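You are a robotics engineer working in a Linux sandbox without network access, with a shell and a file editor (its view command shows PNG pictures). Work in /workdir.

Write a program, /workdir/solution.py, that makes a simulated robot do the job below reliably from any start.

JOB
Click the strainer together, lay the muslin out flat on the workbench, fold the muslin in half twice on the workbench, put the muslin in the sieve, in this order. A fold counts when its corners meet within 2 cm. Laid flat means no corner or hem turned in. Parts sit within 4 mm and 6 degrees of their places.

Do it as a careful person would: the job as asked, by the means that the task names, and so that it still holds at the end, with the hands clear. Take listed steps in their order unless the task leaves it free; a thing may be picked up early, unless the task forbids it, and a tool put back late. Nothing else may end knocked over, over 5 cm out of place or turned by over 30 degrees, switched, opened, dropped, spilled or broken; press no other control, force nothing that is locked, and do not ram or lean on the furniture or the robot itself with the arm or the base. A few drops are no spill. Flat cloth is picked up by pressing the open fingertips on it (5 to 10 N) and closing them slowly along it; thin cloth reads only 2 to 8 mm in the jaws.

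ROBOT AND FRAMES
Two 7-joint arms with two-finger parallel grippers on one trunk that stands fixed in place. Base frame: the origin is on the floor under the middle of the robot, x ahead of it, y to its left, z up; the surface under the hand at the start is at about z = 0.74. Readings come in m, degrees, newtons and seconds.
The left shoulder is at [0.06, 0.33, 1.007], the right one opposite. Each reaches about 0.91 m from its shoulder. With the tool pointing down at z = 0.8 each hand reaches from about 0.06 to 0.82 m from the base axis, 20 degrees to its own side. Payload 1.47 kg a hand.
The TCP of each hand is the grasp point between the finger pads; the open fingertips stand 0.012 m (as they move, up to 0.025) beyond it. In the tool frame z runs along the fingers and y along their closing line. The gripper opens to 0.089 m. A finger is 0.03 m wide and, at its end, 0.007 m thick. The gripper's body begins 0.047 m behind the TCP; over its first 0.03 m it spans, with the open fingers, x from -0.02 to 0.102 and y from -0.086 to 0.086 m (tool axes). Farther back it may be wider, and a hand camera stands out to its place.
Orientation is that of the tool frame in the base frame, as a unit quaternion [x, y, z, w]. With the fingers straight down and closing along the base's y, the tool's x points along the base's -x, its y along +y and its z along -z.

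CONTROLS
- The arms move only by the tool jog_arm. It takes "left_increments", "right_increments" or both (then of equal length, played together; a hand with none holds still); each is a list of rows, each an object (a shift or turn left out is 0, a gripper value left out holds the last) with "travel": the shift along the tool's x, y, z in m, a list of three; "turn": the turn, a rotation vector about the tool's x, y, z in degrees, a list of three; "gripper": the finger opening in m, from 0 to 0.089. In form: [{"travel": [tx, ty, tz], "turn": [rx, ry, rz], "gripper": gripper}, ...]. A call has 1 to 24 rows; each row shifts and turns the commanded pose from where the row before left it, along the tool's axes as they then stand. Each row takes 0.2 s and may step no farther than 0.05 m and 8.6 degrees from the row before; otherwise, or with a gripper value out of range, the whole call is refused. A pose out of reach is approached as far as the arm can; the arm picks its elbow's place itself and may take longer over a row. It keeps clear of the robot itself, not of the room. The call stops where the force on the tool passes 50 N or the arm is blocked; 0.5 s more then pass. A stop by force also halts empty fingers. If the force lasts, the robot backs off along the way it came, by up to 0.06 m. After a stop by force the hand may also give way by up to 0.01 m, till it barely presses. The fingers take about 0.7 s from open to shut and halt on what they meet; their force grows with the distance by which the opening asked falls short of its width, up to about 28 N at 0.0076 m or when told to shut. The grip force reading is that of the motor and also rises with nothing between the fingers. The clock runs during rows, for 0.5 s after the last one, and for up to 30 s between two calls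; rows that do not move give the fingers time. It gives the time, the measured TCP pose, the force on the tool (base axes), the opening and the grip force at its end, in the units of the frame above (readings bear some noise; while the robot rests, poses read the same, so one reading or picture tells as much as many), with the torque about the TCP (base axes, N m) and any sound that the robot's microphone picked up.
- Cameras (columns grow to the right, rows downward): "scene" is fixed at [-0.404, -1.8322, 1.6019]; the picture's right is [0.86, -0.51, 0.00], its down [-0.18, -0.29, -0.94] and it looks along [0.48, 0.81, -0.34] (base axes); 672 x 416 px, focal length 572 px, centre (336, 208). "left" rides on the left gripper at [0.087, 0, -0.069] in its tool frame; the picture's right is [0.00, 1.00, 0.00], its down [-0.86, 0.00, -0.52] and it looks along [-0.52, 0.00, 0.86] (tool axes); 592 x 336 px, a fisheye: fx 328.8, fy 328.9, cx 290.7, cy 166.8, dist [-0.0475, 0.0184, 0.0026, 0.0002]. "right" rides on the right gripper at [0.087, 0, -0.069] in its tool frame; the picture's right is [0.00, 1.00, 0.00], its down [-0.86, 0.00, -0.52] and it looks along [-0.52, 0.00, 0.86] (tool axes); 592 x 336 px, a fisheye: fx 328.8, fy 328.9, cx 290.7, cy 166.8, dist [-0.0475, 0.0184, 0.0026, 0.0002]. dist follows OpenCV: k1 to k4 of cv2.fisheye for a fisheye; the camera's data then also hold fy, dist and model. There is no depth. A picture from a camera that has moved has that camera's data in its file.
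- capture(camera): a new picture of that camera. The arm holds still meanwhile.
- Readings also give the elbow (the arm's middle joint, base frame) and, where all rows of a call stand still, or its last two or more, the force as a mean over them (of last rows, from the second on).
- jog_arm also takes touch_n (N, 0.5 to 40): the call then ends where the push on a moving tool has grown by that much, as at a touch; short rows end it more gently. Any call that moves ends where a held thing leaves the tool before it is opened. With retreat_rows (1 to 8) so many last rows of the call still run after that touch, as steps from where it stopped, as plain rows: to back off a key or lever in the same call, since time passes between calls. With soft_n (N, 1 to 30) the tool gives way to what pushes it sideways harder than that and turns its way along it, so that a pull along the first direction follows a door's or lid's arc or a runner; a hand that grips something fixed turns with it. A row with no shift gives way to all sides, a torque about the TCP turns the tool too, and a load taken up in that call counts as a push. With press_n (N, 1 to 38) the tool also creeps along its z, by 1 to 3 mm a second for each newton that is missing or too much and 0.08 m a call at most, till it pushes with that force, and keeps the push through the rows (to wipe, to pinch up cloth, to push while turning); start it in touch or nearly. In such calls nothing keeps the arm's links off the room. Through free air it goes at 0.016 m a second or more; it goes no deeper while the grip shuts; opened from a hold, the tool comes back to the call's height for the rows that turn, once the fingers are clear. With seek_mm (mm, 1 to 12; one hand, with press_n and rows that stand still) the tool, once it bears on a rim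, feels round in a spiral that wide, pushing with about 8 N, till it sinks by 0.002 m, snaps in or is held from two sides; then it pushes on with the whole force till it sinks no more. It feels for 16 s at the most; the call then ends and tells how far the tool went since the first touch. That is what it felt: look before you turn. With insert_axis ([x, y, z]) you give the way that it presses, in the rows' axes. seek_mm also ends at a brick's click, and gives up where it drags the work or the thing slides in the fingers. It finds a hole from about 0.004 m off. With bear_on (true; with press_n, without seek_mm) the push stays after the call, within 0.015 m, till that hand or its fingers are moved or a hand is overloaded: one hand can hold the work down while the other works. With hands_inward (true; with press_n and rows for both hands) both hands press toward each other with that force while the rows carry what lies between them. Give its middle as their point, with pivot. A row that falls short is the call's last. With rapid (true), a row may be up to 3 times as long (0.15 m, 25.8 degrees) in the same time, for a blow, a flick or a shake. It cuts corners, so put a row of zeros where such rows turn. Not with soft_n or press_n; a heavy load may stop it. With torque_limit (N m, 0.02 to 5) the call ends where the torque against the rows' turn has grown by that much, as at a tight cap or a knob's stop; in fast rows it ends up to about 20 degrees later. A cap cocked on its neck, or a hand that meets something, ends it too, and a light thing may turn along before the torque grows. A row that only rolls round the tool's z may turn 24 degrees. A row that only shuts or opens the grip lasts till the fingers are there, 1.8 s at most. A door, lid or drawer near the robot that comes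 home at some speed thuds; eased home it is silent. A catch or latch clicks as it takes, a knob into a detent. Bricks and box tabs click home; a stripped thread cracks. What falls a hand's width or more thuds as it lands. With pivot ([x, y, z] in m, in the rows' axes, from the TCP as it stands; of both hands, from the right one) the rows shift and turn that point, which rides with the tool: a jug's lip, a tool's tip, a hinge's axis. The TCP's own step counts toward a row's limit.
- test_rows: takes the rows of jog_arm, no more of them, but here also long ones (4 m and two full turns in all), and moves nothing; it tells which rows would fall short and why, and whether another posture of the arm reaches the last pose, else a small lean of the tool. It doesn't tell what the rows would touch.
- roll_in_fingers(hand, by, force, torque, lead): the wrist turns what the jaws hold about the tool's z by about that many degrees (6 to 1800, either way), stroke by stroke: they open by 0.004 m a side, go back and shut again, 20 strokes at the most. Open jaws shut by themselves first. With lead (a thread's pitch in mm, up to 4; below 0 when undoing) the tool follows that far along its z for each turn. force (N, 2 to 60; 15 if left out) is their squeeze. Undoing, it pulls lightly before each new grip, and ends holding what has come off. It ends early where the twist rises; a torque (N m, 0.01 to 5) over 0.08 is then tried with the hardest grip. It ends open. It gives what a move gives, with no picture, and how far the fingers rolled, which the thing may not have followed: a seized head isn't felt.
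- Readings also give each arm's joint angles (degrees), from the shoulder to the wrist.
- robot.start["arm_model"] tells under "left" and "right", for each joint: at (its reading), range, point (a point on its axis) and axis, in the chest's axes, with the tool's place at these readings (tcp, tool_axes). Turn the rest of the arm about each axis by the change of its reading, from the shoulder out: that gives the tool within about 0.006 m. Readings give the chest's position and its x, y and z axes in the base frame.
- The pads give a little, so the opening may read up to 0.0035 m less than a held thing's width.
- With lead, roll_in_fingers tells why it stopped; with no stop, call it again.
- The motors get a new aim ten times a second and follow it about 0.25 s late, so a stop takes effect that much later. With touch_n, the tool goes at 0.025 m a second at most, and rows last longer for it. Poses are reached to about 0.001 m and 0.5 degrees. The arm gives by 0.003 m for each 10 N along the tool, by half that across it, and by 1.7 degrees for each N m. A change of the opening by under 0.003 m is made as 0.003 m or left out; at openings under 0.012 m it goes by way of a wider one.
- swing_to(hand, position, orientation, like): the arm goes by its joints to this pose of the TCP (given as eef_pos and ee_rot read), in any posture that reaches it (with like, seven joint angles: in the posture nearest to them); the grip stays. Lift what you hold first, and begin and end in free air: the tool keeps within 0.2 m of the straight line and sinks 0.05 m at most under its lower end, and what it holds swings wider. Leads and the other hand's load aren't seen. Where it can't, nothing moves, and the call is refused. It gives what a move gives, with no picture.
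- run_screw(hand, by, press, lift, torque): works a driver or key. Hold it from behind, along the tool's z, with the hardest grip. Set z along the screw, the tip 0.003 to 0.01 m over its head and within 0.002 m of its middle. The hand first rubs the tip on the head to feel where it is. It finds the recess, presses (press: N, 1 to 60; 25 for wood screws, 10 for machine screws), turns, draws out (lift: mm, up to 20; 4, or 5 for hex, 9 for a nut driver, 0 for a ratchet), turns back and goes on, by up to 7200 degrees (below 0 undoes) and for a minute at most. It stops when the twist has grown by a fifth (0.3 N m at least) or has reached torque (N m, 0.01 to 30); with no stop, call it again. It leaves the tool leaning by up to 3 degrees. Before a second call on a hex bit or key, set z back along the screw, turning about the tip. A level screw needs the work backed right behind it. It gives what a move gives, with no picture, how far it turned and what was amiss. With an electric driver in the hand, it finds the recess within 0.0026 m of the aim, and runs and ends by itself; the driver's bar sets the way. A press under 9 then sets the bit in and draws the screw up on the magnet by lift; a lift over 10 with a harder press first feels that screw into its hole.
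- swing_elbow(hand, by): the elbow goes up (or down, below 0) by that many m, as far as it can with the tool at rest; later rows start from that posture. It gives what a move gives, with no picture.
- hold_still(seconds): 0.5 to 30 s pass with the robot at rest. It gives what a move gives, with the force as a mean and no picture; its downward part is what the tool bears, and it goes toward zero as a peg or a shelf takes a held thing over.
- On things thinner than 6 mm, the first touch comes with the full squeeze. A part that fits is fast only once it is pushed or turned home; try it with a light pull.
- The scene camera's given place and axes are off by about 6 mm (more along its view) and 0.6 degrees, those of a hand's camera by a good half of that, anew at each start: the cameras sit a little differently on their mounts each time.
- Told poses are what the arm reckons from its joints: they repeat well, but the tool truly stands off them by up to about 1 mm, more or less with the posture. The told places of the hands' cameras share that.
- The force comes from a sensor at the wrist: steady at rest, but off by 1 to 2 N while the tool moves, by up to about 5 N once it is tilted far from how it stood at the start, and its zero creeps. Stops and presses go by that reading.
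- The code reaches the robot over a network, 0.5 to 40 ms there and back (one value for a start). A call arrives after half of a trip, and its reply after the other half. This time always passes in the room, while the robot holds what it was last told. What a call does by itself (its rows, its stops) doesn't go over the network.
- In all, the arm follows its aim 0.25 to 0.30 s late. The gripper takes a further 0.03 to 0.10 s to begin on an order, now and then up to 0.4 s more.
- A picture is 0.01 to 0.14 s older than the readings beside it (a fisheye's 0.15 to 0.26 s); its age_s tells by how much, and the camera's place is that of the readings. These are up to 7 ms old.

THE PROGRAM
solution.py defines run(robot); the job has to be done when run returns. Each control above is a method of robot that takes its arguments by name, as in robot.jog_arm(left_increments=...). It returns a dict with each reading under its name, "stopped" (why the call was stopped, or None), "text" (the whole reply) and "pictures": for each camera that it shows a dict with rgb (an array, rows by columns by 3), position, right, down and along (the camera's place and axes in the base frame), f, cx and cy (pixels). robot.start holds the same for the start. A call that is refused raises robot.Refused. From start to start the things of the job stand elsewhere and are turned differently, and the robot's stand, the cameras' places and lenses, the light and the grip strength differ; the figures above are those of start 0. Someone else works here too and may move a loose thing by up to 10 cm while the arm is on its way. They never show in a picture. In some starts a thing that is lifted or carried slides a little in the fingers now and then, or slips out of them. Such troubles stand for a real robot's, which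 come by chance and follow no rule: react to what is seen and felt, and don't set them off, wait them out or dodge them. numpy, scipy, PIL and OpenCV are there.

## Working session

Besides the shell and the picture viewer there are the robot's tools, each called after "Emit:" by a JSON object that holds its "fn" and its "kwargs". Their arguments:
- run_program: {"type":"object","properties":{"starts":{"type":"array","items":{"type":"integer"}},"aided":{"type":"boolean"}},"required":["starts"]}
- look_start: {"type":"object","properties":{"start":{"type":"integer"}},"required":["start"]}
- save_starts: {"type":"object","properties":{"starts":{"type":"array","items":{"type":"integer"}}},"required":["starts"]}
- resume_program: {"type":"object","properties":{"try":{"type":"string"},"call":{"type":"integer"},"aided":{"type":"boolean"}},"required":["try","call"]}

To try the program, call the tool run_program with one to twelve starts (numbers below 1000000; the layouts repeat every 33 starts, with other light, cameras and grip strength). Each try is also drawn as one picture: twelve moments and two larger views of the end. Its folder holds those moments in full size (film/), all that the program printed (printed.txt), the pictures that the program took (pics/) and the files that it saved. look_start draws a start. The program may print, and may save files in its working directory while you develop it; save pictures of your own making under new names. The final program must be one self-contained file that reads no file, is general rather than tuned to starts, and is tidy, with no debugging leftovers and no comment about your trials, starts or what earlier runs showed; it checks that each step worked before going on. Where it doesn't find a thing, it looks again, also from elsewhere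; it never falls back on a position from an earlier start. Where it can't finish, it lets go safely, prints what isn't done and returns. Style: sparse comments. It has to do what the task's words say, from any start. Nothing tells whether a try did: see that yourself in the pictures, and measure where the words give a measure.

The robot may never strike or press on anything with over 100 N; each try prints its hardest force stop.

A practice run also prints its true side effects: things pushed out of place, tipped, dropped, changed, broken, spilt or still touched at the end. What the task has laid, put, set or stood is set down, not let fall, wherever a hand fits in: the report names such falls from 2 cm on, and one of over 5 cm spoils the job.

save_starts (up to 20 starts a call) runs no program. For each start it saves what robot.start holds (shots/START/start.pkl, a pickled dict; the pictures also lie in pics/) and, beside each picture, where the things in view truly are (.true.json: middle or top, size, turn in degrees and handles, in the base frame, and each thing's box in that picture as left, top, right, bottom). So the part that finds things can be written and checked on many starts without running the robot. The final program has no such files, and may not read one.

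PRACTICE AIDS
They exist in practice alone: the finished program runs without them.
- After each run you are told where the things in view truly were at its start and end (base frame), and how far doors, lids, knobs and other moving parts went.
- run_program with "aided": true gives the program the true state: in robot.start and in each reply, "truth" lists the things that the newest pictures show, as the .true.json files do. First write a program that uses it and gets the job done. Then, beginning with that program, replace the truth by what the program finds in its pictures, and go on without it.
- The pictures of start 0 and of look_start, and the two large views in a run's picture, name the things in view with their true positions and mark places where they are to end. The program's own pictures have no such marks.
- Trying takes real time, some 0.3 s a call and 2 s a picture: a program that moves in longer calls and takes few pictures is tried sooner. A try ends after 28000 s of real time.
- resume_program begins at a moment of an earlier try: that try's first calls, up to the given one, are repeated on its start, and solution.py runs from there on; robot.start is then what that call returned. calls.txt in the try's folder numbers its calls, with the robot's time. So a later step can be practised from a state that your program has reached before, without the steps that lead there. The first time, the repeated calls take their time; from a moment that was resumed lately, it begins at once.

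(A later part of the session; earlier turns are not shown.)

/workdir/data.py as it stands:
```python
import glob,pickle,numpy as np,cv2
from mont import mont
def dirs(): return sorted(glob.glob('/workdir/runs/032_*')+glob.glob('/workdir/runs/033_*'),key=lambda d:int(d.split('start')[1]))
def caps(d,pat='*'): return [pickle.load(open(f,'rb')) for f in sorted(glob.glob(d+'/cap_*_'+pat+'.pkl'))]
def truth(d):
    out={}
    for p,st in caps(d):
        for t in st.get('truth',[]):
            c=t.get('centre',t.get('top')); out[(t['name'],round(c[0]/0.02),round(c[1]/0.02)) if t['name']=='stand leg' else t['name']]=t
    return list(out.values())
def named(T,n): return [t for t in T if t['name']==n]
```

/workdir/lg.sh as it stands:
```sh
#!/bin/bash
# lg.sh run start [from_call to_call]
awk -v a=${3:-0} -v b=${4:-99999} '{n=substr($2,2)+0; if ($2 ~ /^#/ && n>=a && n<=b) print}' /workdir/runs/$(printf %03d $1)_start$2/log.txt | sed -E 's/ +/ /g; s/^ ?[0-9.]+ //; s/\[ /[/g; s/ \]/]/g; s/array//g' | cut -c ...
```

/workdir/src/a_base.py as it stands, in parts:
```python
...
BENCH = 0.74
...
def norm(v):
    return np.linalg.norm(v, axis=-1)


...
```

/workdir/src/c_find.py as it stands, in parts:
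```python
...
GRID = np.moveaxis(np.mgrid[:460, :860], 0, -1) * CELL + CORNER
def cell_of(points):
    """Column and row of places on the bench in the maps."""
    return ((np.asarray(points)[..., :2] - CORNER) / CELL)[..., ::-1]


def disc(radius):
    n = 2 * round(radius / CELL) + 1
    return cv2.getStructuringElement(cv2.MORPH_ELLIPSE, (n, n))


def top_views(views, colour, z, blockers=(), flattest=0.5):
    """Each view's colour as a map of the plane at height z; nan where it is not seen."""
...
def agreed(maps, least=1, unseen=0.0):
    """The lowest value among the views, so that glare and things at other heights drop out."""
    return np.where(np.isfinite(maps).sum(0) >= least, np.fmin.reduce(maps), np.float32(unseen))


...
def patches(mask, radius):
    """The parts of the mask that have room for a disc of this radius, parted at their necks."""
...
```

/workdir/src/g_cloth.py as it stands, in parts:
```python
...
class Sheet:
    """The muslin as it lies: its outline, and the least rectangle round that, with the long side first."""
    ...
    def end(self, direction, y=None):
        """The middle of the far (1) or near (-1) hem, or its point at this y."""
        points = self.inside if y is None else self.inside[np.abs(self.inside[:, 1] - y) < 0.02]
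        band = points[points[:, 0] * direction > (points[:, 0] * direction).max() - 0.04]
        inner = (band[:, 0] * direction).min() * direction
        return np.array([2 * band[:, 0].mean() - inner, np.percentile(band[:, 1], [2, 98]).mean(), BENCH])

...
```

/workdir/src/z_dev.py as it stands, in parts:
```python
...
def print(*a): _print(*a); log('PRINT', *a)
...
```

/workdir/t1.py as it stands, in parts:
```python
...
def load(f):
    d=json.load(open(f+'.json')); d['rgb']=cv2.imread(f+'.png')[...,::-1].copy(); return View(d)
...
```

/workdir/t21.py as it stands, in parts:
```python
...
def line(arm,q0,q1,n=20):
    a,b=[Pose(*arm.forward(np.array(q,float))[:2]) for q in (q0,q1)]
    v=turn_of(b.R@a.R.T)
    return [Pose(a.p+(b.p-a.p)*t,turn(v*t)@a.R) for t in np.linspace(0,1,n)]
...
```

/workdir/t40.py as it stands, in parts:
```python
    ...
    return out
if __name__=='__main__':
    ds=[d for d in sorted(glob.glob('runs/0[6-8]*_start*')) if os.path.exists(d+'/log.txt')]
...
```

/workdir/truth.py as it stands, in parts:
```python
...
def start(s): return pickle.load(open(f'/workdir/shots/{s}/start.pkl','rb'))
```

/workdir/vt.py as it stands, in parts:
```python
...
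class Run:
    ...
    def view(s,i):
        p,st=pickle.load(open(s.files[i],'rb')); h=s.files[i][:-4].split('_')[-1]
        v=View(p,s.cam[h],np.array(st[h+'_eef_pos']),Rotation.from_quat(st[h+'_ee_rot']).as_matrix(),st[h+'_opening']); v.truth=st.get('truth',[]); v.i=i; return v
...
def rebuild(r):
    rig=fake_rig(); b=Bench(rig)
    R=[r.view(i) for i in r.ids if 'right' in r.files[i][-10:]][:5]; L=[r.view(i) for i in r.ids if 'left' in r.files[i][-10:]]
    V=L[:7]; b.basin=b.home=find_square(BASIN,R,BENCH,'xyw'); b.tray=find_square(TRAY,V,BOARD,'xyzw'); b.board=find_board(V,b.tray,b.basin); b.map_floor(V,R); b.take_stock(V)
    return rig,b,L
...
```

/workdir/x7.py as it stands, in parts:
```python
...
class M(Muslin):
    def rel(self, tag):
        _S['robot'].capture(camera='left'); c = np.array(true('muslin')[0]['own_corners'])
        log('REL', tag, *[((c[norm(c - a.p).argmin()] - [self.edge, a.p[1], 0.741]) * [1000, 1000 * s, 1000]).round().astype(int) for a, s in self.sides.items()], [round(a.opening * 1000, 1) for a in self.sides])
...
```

View /workdir/tmp/a.png

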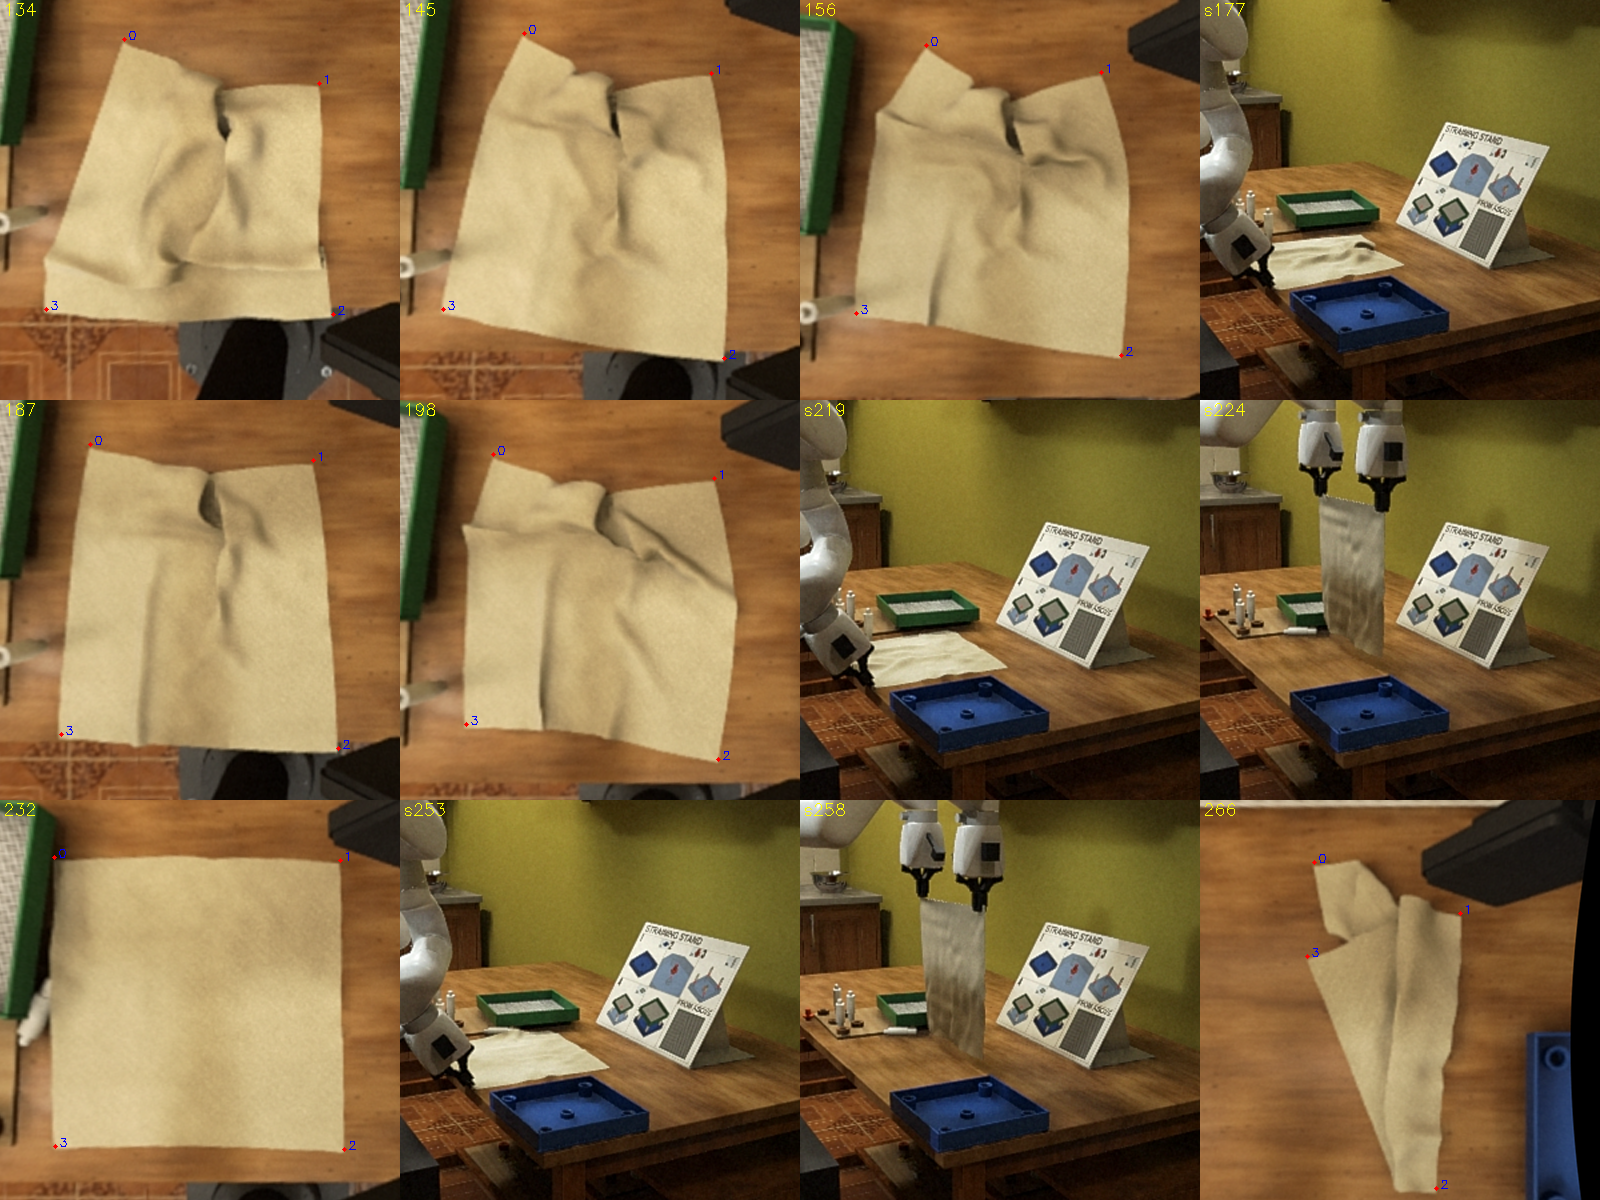

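```bash
cd /workdir && for s in 1141 1042 1108 1174 1207 1125 1092 1191; do echo == $s; W=200 ./lg.sh 91 $s | grep "CLOTH look\|hem \|PRINT\|free \|before scoop" | sed 's/ top.*//; s/ 0.74\]/]/g' | awk '/hem/{if(h++>0)next} /CLOTH/{h=0} {print} /before scoop/{exit}' | head -12; done
```

```text
== 1141
#41 free 0.0019
#90 CLOTH look [0.714 -0.379] [0.256 0.178] yaw 31.9 area 0.268 [25. 34. 60. 33.] [[803, -273, 741], [771, -392, 741], [693, -511, 740], [589, -348, 743]]
#90 hem [0.792 -0.264] [0.592 -0.35] -67 1.71
#103 CLOTH look [0.595 -0.011] [0.337 0.266] yaw -87.4 area 0.663 [11. 97. 3. 18.] [[720, -17, 791], [717, -147, 741], [469, -185, 741], [465, 152, 742]]
#103 hem [0.466 0.152] [0.474 -0.184] 1 0.12
#117 CLOTH before scoop [[652, 122, 742], [646, -147, 741], [320, -169, 737], [322, 165, 742]]
== 1042
#41 free 0.0019
#90 CLOTH look [0.719 -0.377] [0.256 0.189] yaw 33.7 area 0.284 [29. 30. 66. 40.] [[804, -272, 741], [773, -393, 741], [707, -516, 739], [588, -348, 742]]
#90 hem [0.796 -0.262] [0.59 -0.35] -67 1.74
#103 CLOTH look [0.593 -0.011] [0.335 0.253] yaw -87.8 area 0.601 [5. 98. 14. 22.] [[723, -25, 741], [706, -145, 741], [486, -183, 741], [465, 151, 742]]
#103 hem [0.466 0.15] [0.49 -0.182] 4 0.17
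#117 CLOTH before scoop [[637, 74, 741], [586, -150, 741], [322, -166, 740], [332, 163, 742]]
== 1108
#41 free 0.0019
#90 CLOTH look [0.719 -0.382] [0.259 0.182] yaw 33.4 area 0.264 [31. 34. 68. 34.] [[805, -274, 741], [769, -389, 741], [708, -506, 741], [593, -352, 742]]
#90 hem [0.796 -0.264] [0.596 -0.354] -66 1.75
#103 CLOTH look [0.575 -0.001] [0.313 0.277] yaw -9.5 area 0.635 [3. 19. 29. 80.] [[734, -9, 741], [716, -118, 741], [397, -109, 741], [457, 152, 742]]
#103 hem [0.4 -0.11] [0.712 -0.128] 87 0.29
#115 CLOTH look [0.553 -0.011] [0.317 0.256] yaw -87.5 area 0.613 [10. 43. 55. 17.] [[680, -152, 741], [498, -173, 741], [429, 143, 741], [678, 108, 741]]
#115 hem [0.43 0.142] [0.498 -0.172] 12 1.4
#127 CLOTH look [0.594 -0.146] [0.327 0.278] yaw 76.4 area 0.703 [39. 64. 23. 2.] [[680, -360, 741], [488, -274, 741], [497, 46, 741], [749, -31, 743]]
#132 CLOTH look [0.591 -0.157] [0.353 0.275] yaw 77.0 area 0.734 [6. 77. 24. 2.] [[680, -360, 741], [488, -274, 741], [497, 46, 741], [749, -31, 743]]
#132 hem [0.68 -0.358] [0.748 -0.034] 168 0.18
#145 CLOTH look [0.525 -0.009] [0.294 0.262] yaw 0.0 area 0.606 [16. 56. 9. 10.] [[375, -124, 741], [384, 64, 741], [664, 124, 741], [670, -132, 743]]
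#145 hem [0.378 -0.124] [0.67 -0.13] 89 0.28
== 1174
#41 free 0.0099
#90 CLOTH look [0.713 -0.37] [0.262 0.18] yaw 37.6 area 0.285 [23. 32. 61. 51.] [[804, -274, 741], [768, -389, 741], [694, -508, 741], [584, -355, 741]]
#90 hem [0.794 -0.26] [0.586 -0.354] -66 1.72
#96 PRINT trying again: the right hand fell short
#106 CLOTH look [0.712 -0.24] [0.203 0.131] yaw 14.8 area 0.095 [17. 81. 9. 28.] [[773, -167, 741], [853, -325, 746], [699, -494, 742], [589, -320, 741]]
#111 CLOTH look [0.722 -0.331] [0.294 0.2] yaw 42.9 area 0.368 [16. 26. 46. 5.] [[773, -167, 741], [853, -325, 746], [699, -494, 742], [589, -320, 741]]
#111 hem [0.776 -0.174] [0.572 -0.334] -52 1.71
#125 CLOTH look [0.52 -0.005] [0.342 0.247] yaw -40.5 area 0.429 [85. 11. 49. 119.] [[501, 178, 741], [617, 17, 741], [609, -170, 741], [449, -54, 740]]
#125 hem [0.608 -0.166] [0.636 0.058] 173 1.59
#137 CLOTH look [0.596 -0.148] [0.333 0.232] yaw 85.0 area 0.485 [19. 65. 95. 58.] [[593, 20, 747], [697, -131, 741], [684, -360, 741], [514, -222, 741]]
#143 CLOTH look [0.591 -0.163] [0.367 0.233] yaw 85.1 area 0.529 [8. 95. 96. 49.] [[593, 20, 747], [697, -131, 741], [684, -360, 741], [514, -222, 741]]
#143 hem [0.684 -0.354] [0.714 -0.09] 174 1.35
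== 1207
#41 free 0.002
#90 CLOTH look [0.717 -0.381] [0.257 0.182] yaw 31.0 area 0.274 [28. 30. 64. 29.] [[804, -274, 741], [774, -395, 741], [699, -513, 740], [589, -349, 741]]
#90 hem [0.796 -0.264] [0.59 -0.352] -67 1.71
#103 CLOTH look [0.592 -0.014] [0.332 0.3] yaw -90.0 area 0.681 [25. 115. 0. 28.] [[727, -32, 741], [726, -142, 742], [440, -181, 741], [468, 154, 742]]
#103 hem [0.47 0.152] [0.442 -0.18] -5 0.16
#117 CLOTH before scoop [[651, 70, 741], [648, -147, 741], [320, -167, 741], [330, 166, 742]]
== 1125
#41 free 0.001
#91 CLOTH look [0.68 -0.332] [0.255 0.234] yaw 4.0 area 0.359 [67. 36. 87. 9.] [[805, -223, 741], [768, -337, 741], [729, -453, 744], [542, -264, 741]]
#91 hem [0.548 -0.264] [0.726 -0.446] 44 1.65
#97 PRINT trying again: the right hand fell short
#107 CLOTH look [0.699 -0.264] [0.263 0.174] yaw 26.6 area 0.249 [73. 7. 2. 11.] [[779, -137, 741], [856, -278, 741], [727, -451, 749], [545, -253, 741]]
#112 CLOTH look [0.717 -0.304] [0.265 0.258] yaw 28.3 area 0.422 [40. 9. 82. 8.] [[779, -137, 741], [856, -278, 741], [727, -451, 749], [545, -253, 741]]
#112 hem [0.548 -0.25] [0.726 -0.446] 42 1.48
#126 CLOTH look [0.543 0.013] [0.276 0.259] yaw 82.6 area 0.454 [17. 30. 63. 24.] [[473, 162, 741], [628, 86, 743], [656, -124, 760], [401, -80, 741]]
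#126 hem [0.466 0.162] [0.404 -0.078] -14 1.53
#138 CLOTH look [0.612 -0.148] [0.318 0.263] yaw -34.4 area 0.536 [5. 35. 18. 104.] [[590, 25, 741], [715, -93, 741], [690, -334, 741], [409, -167, 741]]
#144 CLOTH look [0.615 -0.149] [0.324 0.263] yaw -34.3 area 0.546 [5. 33. 17. 112.] [[590, 25, 741], [715, -93, 741], [690, -334, 741], [409, -167, 741]]
#144 hem [0.412 -0.168] [0.688 -0.33] 60 0.27
== 1092
#41 free 0.0033
#90 CLOTH look [0.707 -0.333] [0.257 0.224] yaw 22.7 area 0.331 [49. 20. 84. 36.] [[804, -224, 741], [769, -338, 741], [725, -458, 743], [552, -296, 748]]
#90 hem [0.554 -0.298] [0.722 -0.448] 48 1.67
#102 CLOTH look [0.593 -0.005] [0.318 0.314] yaw -90.0 area 0.631 [25. 148. 2. 39.] [[733, -26, 741], [756, -117, 741], [435, -163, 741], [462, 155, 747]]
#102 hem [0.462 0.152] [0.436 -0.162] -5 0.19
#116 CLOTH before scoop [[642, 58, 741], [651, -139, 741], [322, -158, 741], [331, 170, 747]]
== 1191
#41 free 0.0021
#90 CLOTH look [0.694 -0.335] [0.237 0.225] yaw 7.6 area 0.311 [58. 30. 82. 7.] [[804, -223, 741], [768, -338, 741], [714, -451, 761], [568, -268, 744]]
#90 hem [0.568 -0.272] [0.716 -0.446] 40 1.78
#102 CLOTH look [0.596 -0.022] [0.33 0.32] yaw 86.7 area 0.649 [48. 1. 159. 24.] [[737, -50, 741], [752, -142, 741], [428, -178, 741], [474, 152, 744]]
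#102 hem [0.474 0.15] [0.428 -0.176] -8 0.24
#116 CLOTH before scoop [[634, 50, 741], [646, -141, 741], [322, -166, 740], [325, 164, 743]]
```

```bash
cd /workdir && cat vt.py; grep -c "STATE None" runs/0[5-9]*/log.txt | grep -v ":[012]$" | tr '\n' ' '
```

```text
import glob,time
exec(''.join(open(f).read() for f in sorted(glob.glob('/workdir/src/[a-y]_*.py'))))
from data import dirs,caps,truth,named,mont,pickle
np.set_printoptions(precision=4,suppress=True,linewidth=200)
def views(d,pat,h,cam):
    return [View(p,cam,np.array(st[h+'_eef_pos']),Rotation.from_quat(st[h+'_ee_rot']).as_matrix(),st[h+'_opening']) for p,st in caps(d,pat)]
def body_of(t):
    k={'catch basin':BASIN,'mesh tray':TRAY,'stand leg':LEG,'drain plug':PLUG}[t['name']]
    R=spin(t['yaw'])@turn([t['tilt'] if t['tilt']>10 else 0,0,0])
    return Body(k,np.array(t['centre'])-R[:,2]*k.length/2,R)
def draw(v,bodies,f=None,z=1):
    im=(v.rgb[...,::-1] if f is None else np.dstack([np.clip(getattr(v,f)*200,0,255)]*3)).astype(np.uint8).copy()
    im[v.clear<1]//=2; im[v.clear<1]+=np.uint8([40,0,40])
    im=cv2.resize(im,None,fx=z,fy=z,interpolation=cv2.INTER_CUBIC)
    for b in bodies:
        for u in v.project(b.place(v.outline(b)[0])):
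            x,y=((u+0.5)*z-0.5).round().astype(int)
            if 0<=x<im.shape[1] and 0<=y<im.shape[0]: im[y,x]=(255,255,0)
    return im
def crop(v,b,f=None,size=0.06,px=300):
    uv=v.project(b.centre); k=size*330/norm(v.pose()[0]-b.centre); z=px/2/k
    im=(v.rgb[...,::-1] if f is None else np.dstack([np.clip(getattr(v,f)*200,0,255)]*3)).astype(np.uint8).copy()
    M=np.array([[z,0,px/2-uv[0]*z],[0,z,px/2-uv[1]*z]]); im=cv2.warpAffine(im,M,(px,px),flags=cv2.INTER_CUBIC)
    for u in v.project(b.place(v.outline(b)[0])): cv2.circle(im,tuple(((M@np.r_[u,1])*16).astype(int).tolist()),10,(255,200,0),-1,cv2.LINE_AA,4)
    return im
log=check=cloth=lambda *a:None
import os,re
class Run:
    def __init__(s,n,start=None):
        s.d=sorted(glob.glob('/workdir/runs/%03d_start%s'%(n,'*' if start is None else start)))[0]; s.cam={h:Camera() for h in HANDS}
        s.files={int(os.path.basename(f).split('_')[1]):f for f in glob.glob(s.d+'/cap_*.pkl')}; s.ids=sorted(s.files); s.log=open(s.d+'/log.txt').read()
        for h in HANDS:
            k=[i for i in s.ids if h in os.path.basename(s.files[i])]
            if k: s.view(k[0])
        for h,m in zip(('right','left'),re.findall(r'CHECK basin.* m \S+ \[(.*)\]',s.log)): s.cam[h].offset=np.array(m.split(),float)*[.001,.001,.001,1,1,1]
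    def view(s,i):
        p,st=pickle.load(open(s.files[i],'rb')); h=s.files[i][:-4].split('_')[-1]
        v=View(p,s.cam[h],np.array(st[h+'_eef_pos']),Rotation.from_quat(st[h+'_ee_rot']).as_matrix(),st[h+'_opening']); v.truth=st.get('truth',[]); v.i=i; return v
    def views(s,a,b): return [s.view(i) for i in s.ids if a<=i<=b]
def label(im,t):
    im=np.ascontiguousarray(im); cv2.putText(im,str(t),(3,15),0,0.55,(0,255,255),1); return im
def fake_rig():
    from truth import start
    class R_: pass
    r=R_(); r.start=start(0); return Rig(r)
def rebuild(r):
    rig=fake_rig(); b=Bench(rig)
    R=[r.view(i) for i in r.ids if 'right' in r.files[i][-10:]][:5]; L=[r.view(i) for i in r.ids if 'left' in r.files[i][-10:]]
    V=L[:7]; b.basin=b.home=find_square(BASIN,R,BENCH,'xyw'); b.tray=find_square(TRAY,V,BOARD,'xyzw'); b.board=find_board(V,b.tray,b.basin); b.map_floor(V,R); b.take_stock(V)
    return rig,b,L
def showmap(b,k=0,extra=()):
    im=cv2.applyColorMap(np.uint8(np.clip((b.maps[k]-0.73)*2500,0,255)),cv2.COLORMAP_TURBO)
    for p in extra: cv2.circle(im,tuple(cell_of(p).round().astype(int).tolist()),1,(255,255,255),-1)
    return np.ascontiguousarray(im[20:380,300:760][::-1,::-1])
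runs/050_start9/log.txt:20 runs/051_start9/log.txt:5 runs/052_start12/log.txt:6 runs/052_start15/log.txt:6 runs/052_start16/log.txt:6 runs/052_start18/log.txt:6 runs/052_start32/log.txt:6 runs/052_start7/log.txt:6 runs/052_start9/log.txt:6 runs/053_start15/log.txt:10 runs/053_start32/log.txt:4 runs/053_start7/log.txt:3 runs/053_start9/log.txt:3 runs/058_start10/log.txt:32 runs/058_start18/log.txt:27 runs/058_start32/log.txt:29 runs/058_start5/log.txt:6 runs/058_start7/log.txt:3 runs/063_start154/log.txt:6 runs/063_start161/log.txt:6 runs/064_start135/log.txt:6 runs/068_start143/log.txt:6 runs/068_start160/log.txt:6 runs/074_start168/log.txt:6 runs/074_start184/log.txt:5 runs/083_start168/log.txt:6 runs/083_start184/log.txt:6 runs/083_start19/log.txt:3 runs/083_start52/log.txt:6 runs/084_start184/log.txt:3 runs/084_start52/log.txt:9 runs/086_start1012/log.txt:3 runs/088_start1042/log.txt:5 runs/088_start1125/log.txt:9 runs/088_start1141/log.txt:9 runs/091_start1042/log.txt:6 runs/091_start1108/log.txt:6 runs/091_start1125/log.txt:5 runs/091_start1141/log.txt:3 runs/091_start1174/log.txt:9 runs/091_start1207/log.txt:6 
```

```bash
cd /workdir && cat > mkset.py <<'E'
from vt import *
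from multiprocessing import Pool
def one(a):
    n,s=a; r=Run(n,s); out=[]
    try: rig,b,L=rebuild(r)
    except Exception as e: print(a,repr(e)); return []
    ids=[int(m) for m in re.findall(r'#(\d+) STATE None',r.log)]
    last=None
    for i in ids:
        try:
            V=[r.view(i-1),r.view(i)]; t=[t for t in V[1].truth if t['name']=='muslin'][0]
        except Exception: continue
        c=np.array(t['own_corners'])
        if last is not None and np.abs(c-last).max()<0.02: continue
        last=c
        seen=agreed(top_views(V,'cloth',BENCH+0.002,[b.board],0.35))>0.5
        seen&=(cv2.dilate(b.floor,disc(0.004))<BENCH+0.002)&(GRID>[b.front+0.002,b.side]).all(-1)
        P=[p for p in patches(seen,0.025)]
        if not P: continue
        m=min(P,key=lambda p:norm(GRID[p].mean(0)-t['centre'][:2]))
        tone=top_views(V,'tone',BENCH+0.004,(),0.35)
        out.append(dict(name='%d:%d:%d'%(n,s,i),mask=m,tone=tone.astype(np.float16),corners=c,front=b.front,side=b.side))
    return out
jobs=[(50,9),(52,12),(52,15),(53,15),(58,10),(58,18),(58,32),(58,5),(63,154),(64,135),(68,143),(68,160),(74,168),(74,184),(83,168),(83,184),(83,19),(83,52),(84,184),(84,52),(86,1012)]+[(88,s) for s in (1042,1125,1141,1108,1075,1059,1092,1158)]+[(91,s) for s in (1042,1108,1125,1141,1174,1207,1092,1191)]+[(87,s) for s in range(1023,1033)]
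with Pool(4) as p: D=sum(p.map(one,jobs,1),[])
pickle.dump(D,open('tmp/set.pkl','wb')); print(len(D))
E
nproc; time python3 mkset.py
cat > t30.py <<'E'
from vt import *
import sys
D=pickle.load(open('tmp/set.pkl','rb'))
def pic(d,extra=None,P=230):
    s=Sheet(d['mask']); im=np.exp(np.nan_to_num(np.float32(d['tone'][1]),nan=2)); im=im/np.percentile(im[d['mask']],90)*220
    im=np.dstack([np.uint8(np.clip(im,0,255))]*3); im[~d['mask']]//=2
    if extra: extra(im,s,d)
    for q in d['corners']: cv2.circle(im,tuple(cell_of(q).round().astype(int).tolist()),2,(0,0,255),-1)
    c=cell_of(s.p); im=cv2.getRectSubPix(im,(P,P),(float(c[0]),float(c[1])))[::-1,::-1]
    im=np.ascontiguousarray(im); cv2.putText(im,d['name'],(2,10),0,0.35,(0,255,255),1); return im
def sheetof(ims,W=8):
    while len(ims)%W: ims.append(ims[0]*0)
    cv2.imwrite('tmp/a.png',np.vstack([np.hstack(ims[i:i+W]) for i in range(0,len(ims),W)]))
def pt(p): return tuple(cell_of(p).round().astype(int).tolist())
def hems(im,s,d):
    for h in s.hems()[:2][::-1]:
        if h.doubt<1: cv2.line(im,pt(h.start.p),pt(h.end.p),(0,255,0) if h.doubt<0.45 else (255,100,0),1)
if __name__=='__main__':
    S=[d for d in D if d['corners'][:,1].max()>-0.1 or d['corners'][0,0]-d['front']<0.46]
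    print(len(S)); sheetof([pic(d,hems) for d in S[int(sys.argv[1])::int(sys.argv[2])][:48]])
E
python3 t30.py 0 2
```

```text
2
(50, 9) AttributeError("'NoneType' object has no attribute 'kind'")
213
167
real	2m37.109s
user	4m59.801s
sys	0m4.687s
```

View /workdir/tmp/a.png

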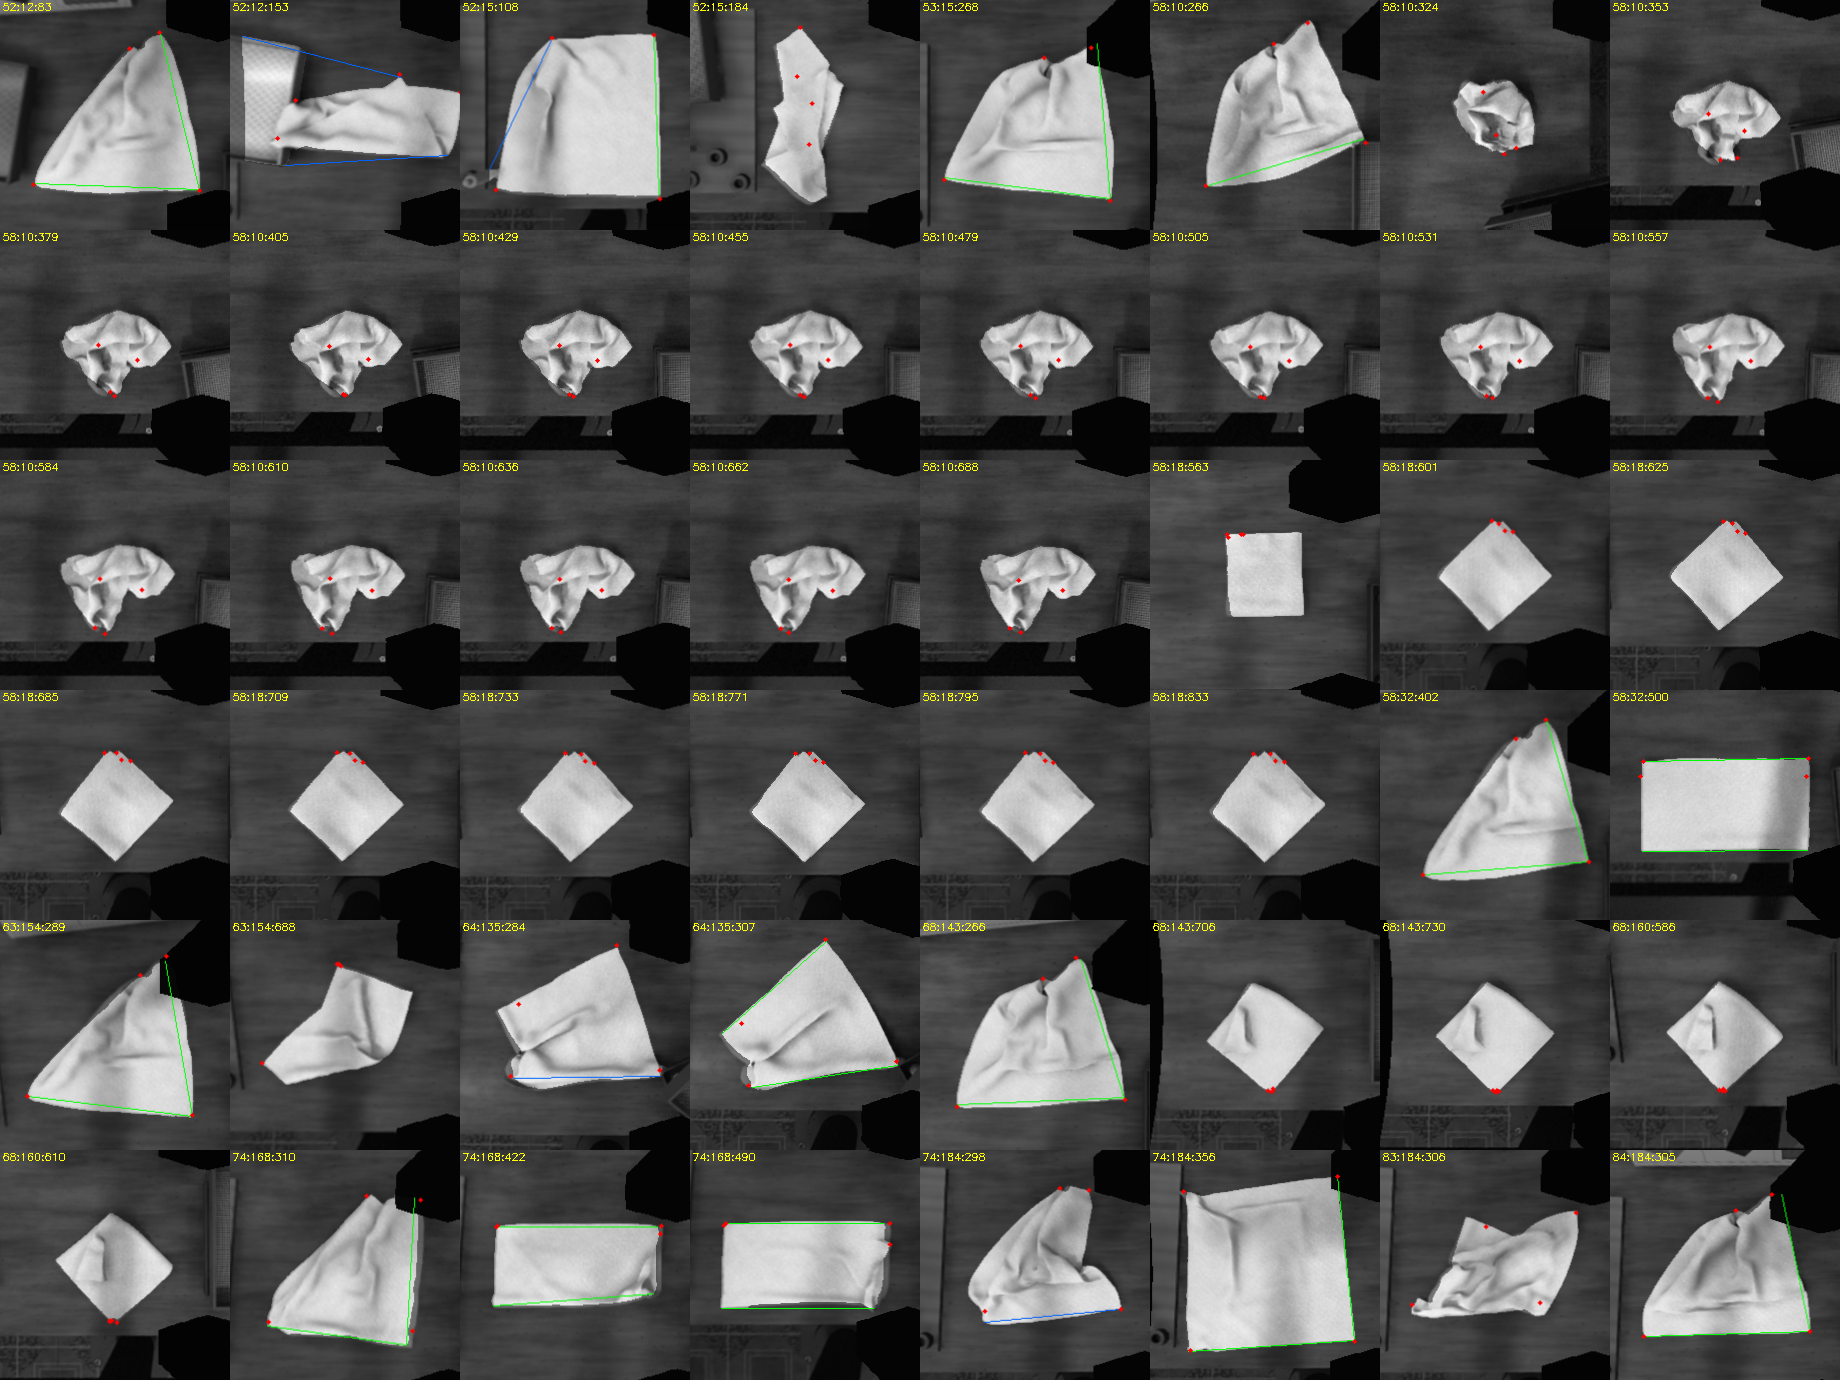

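```bash
cd /workdir && cat > t31.py <<'E'
from t30 import *
S=[d for d in D if int(d['name'].split(':')[0]) in (83,84,86,88,91) and (d['corners'][:,1].max()>-0.1 or d['corners'][0,0]-d['front']<0.46)]
if __name__=='__main__':
    print(len(S)); sheetof([pic(d,hems) for d in S if d['name'][:7] not in ('91:1042','88:1059','88:1092','88:1158','91:1191','91:1092','88:1075')][:56])
E
python3 t31.py
```

```text
66
```

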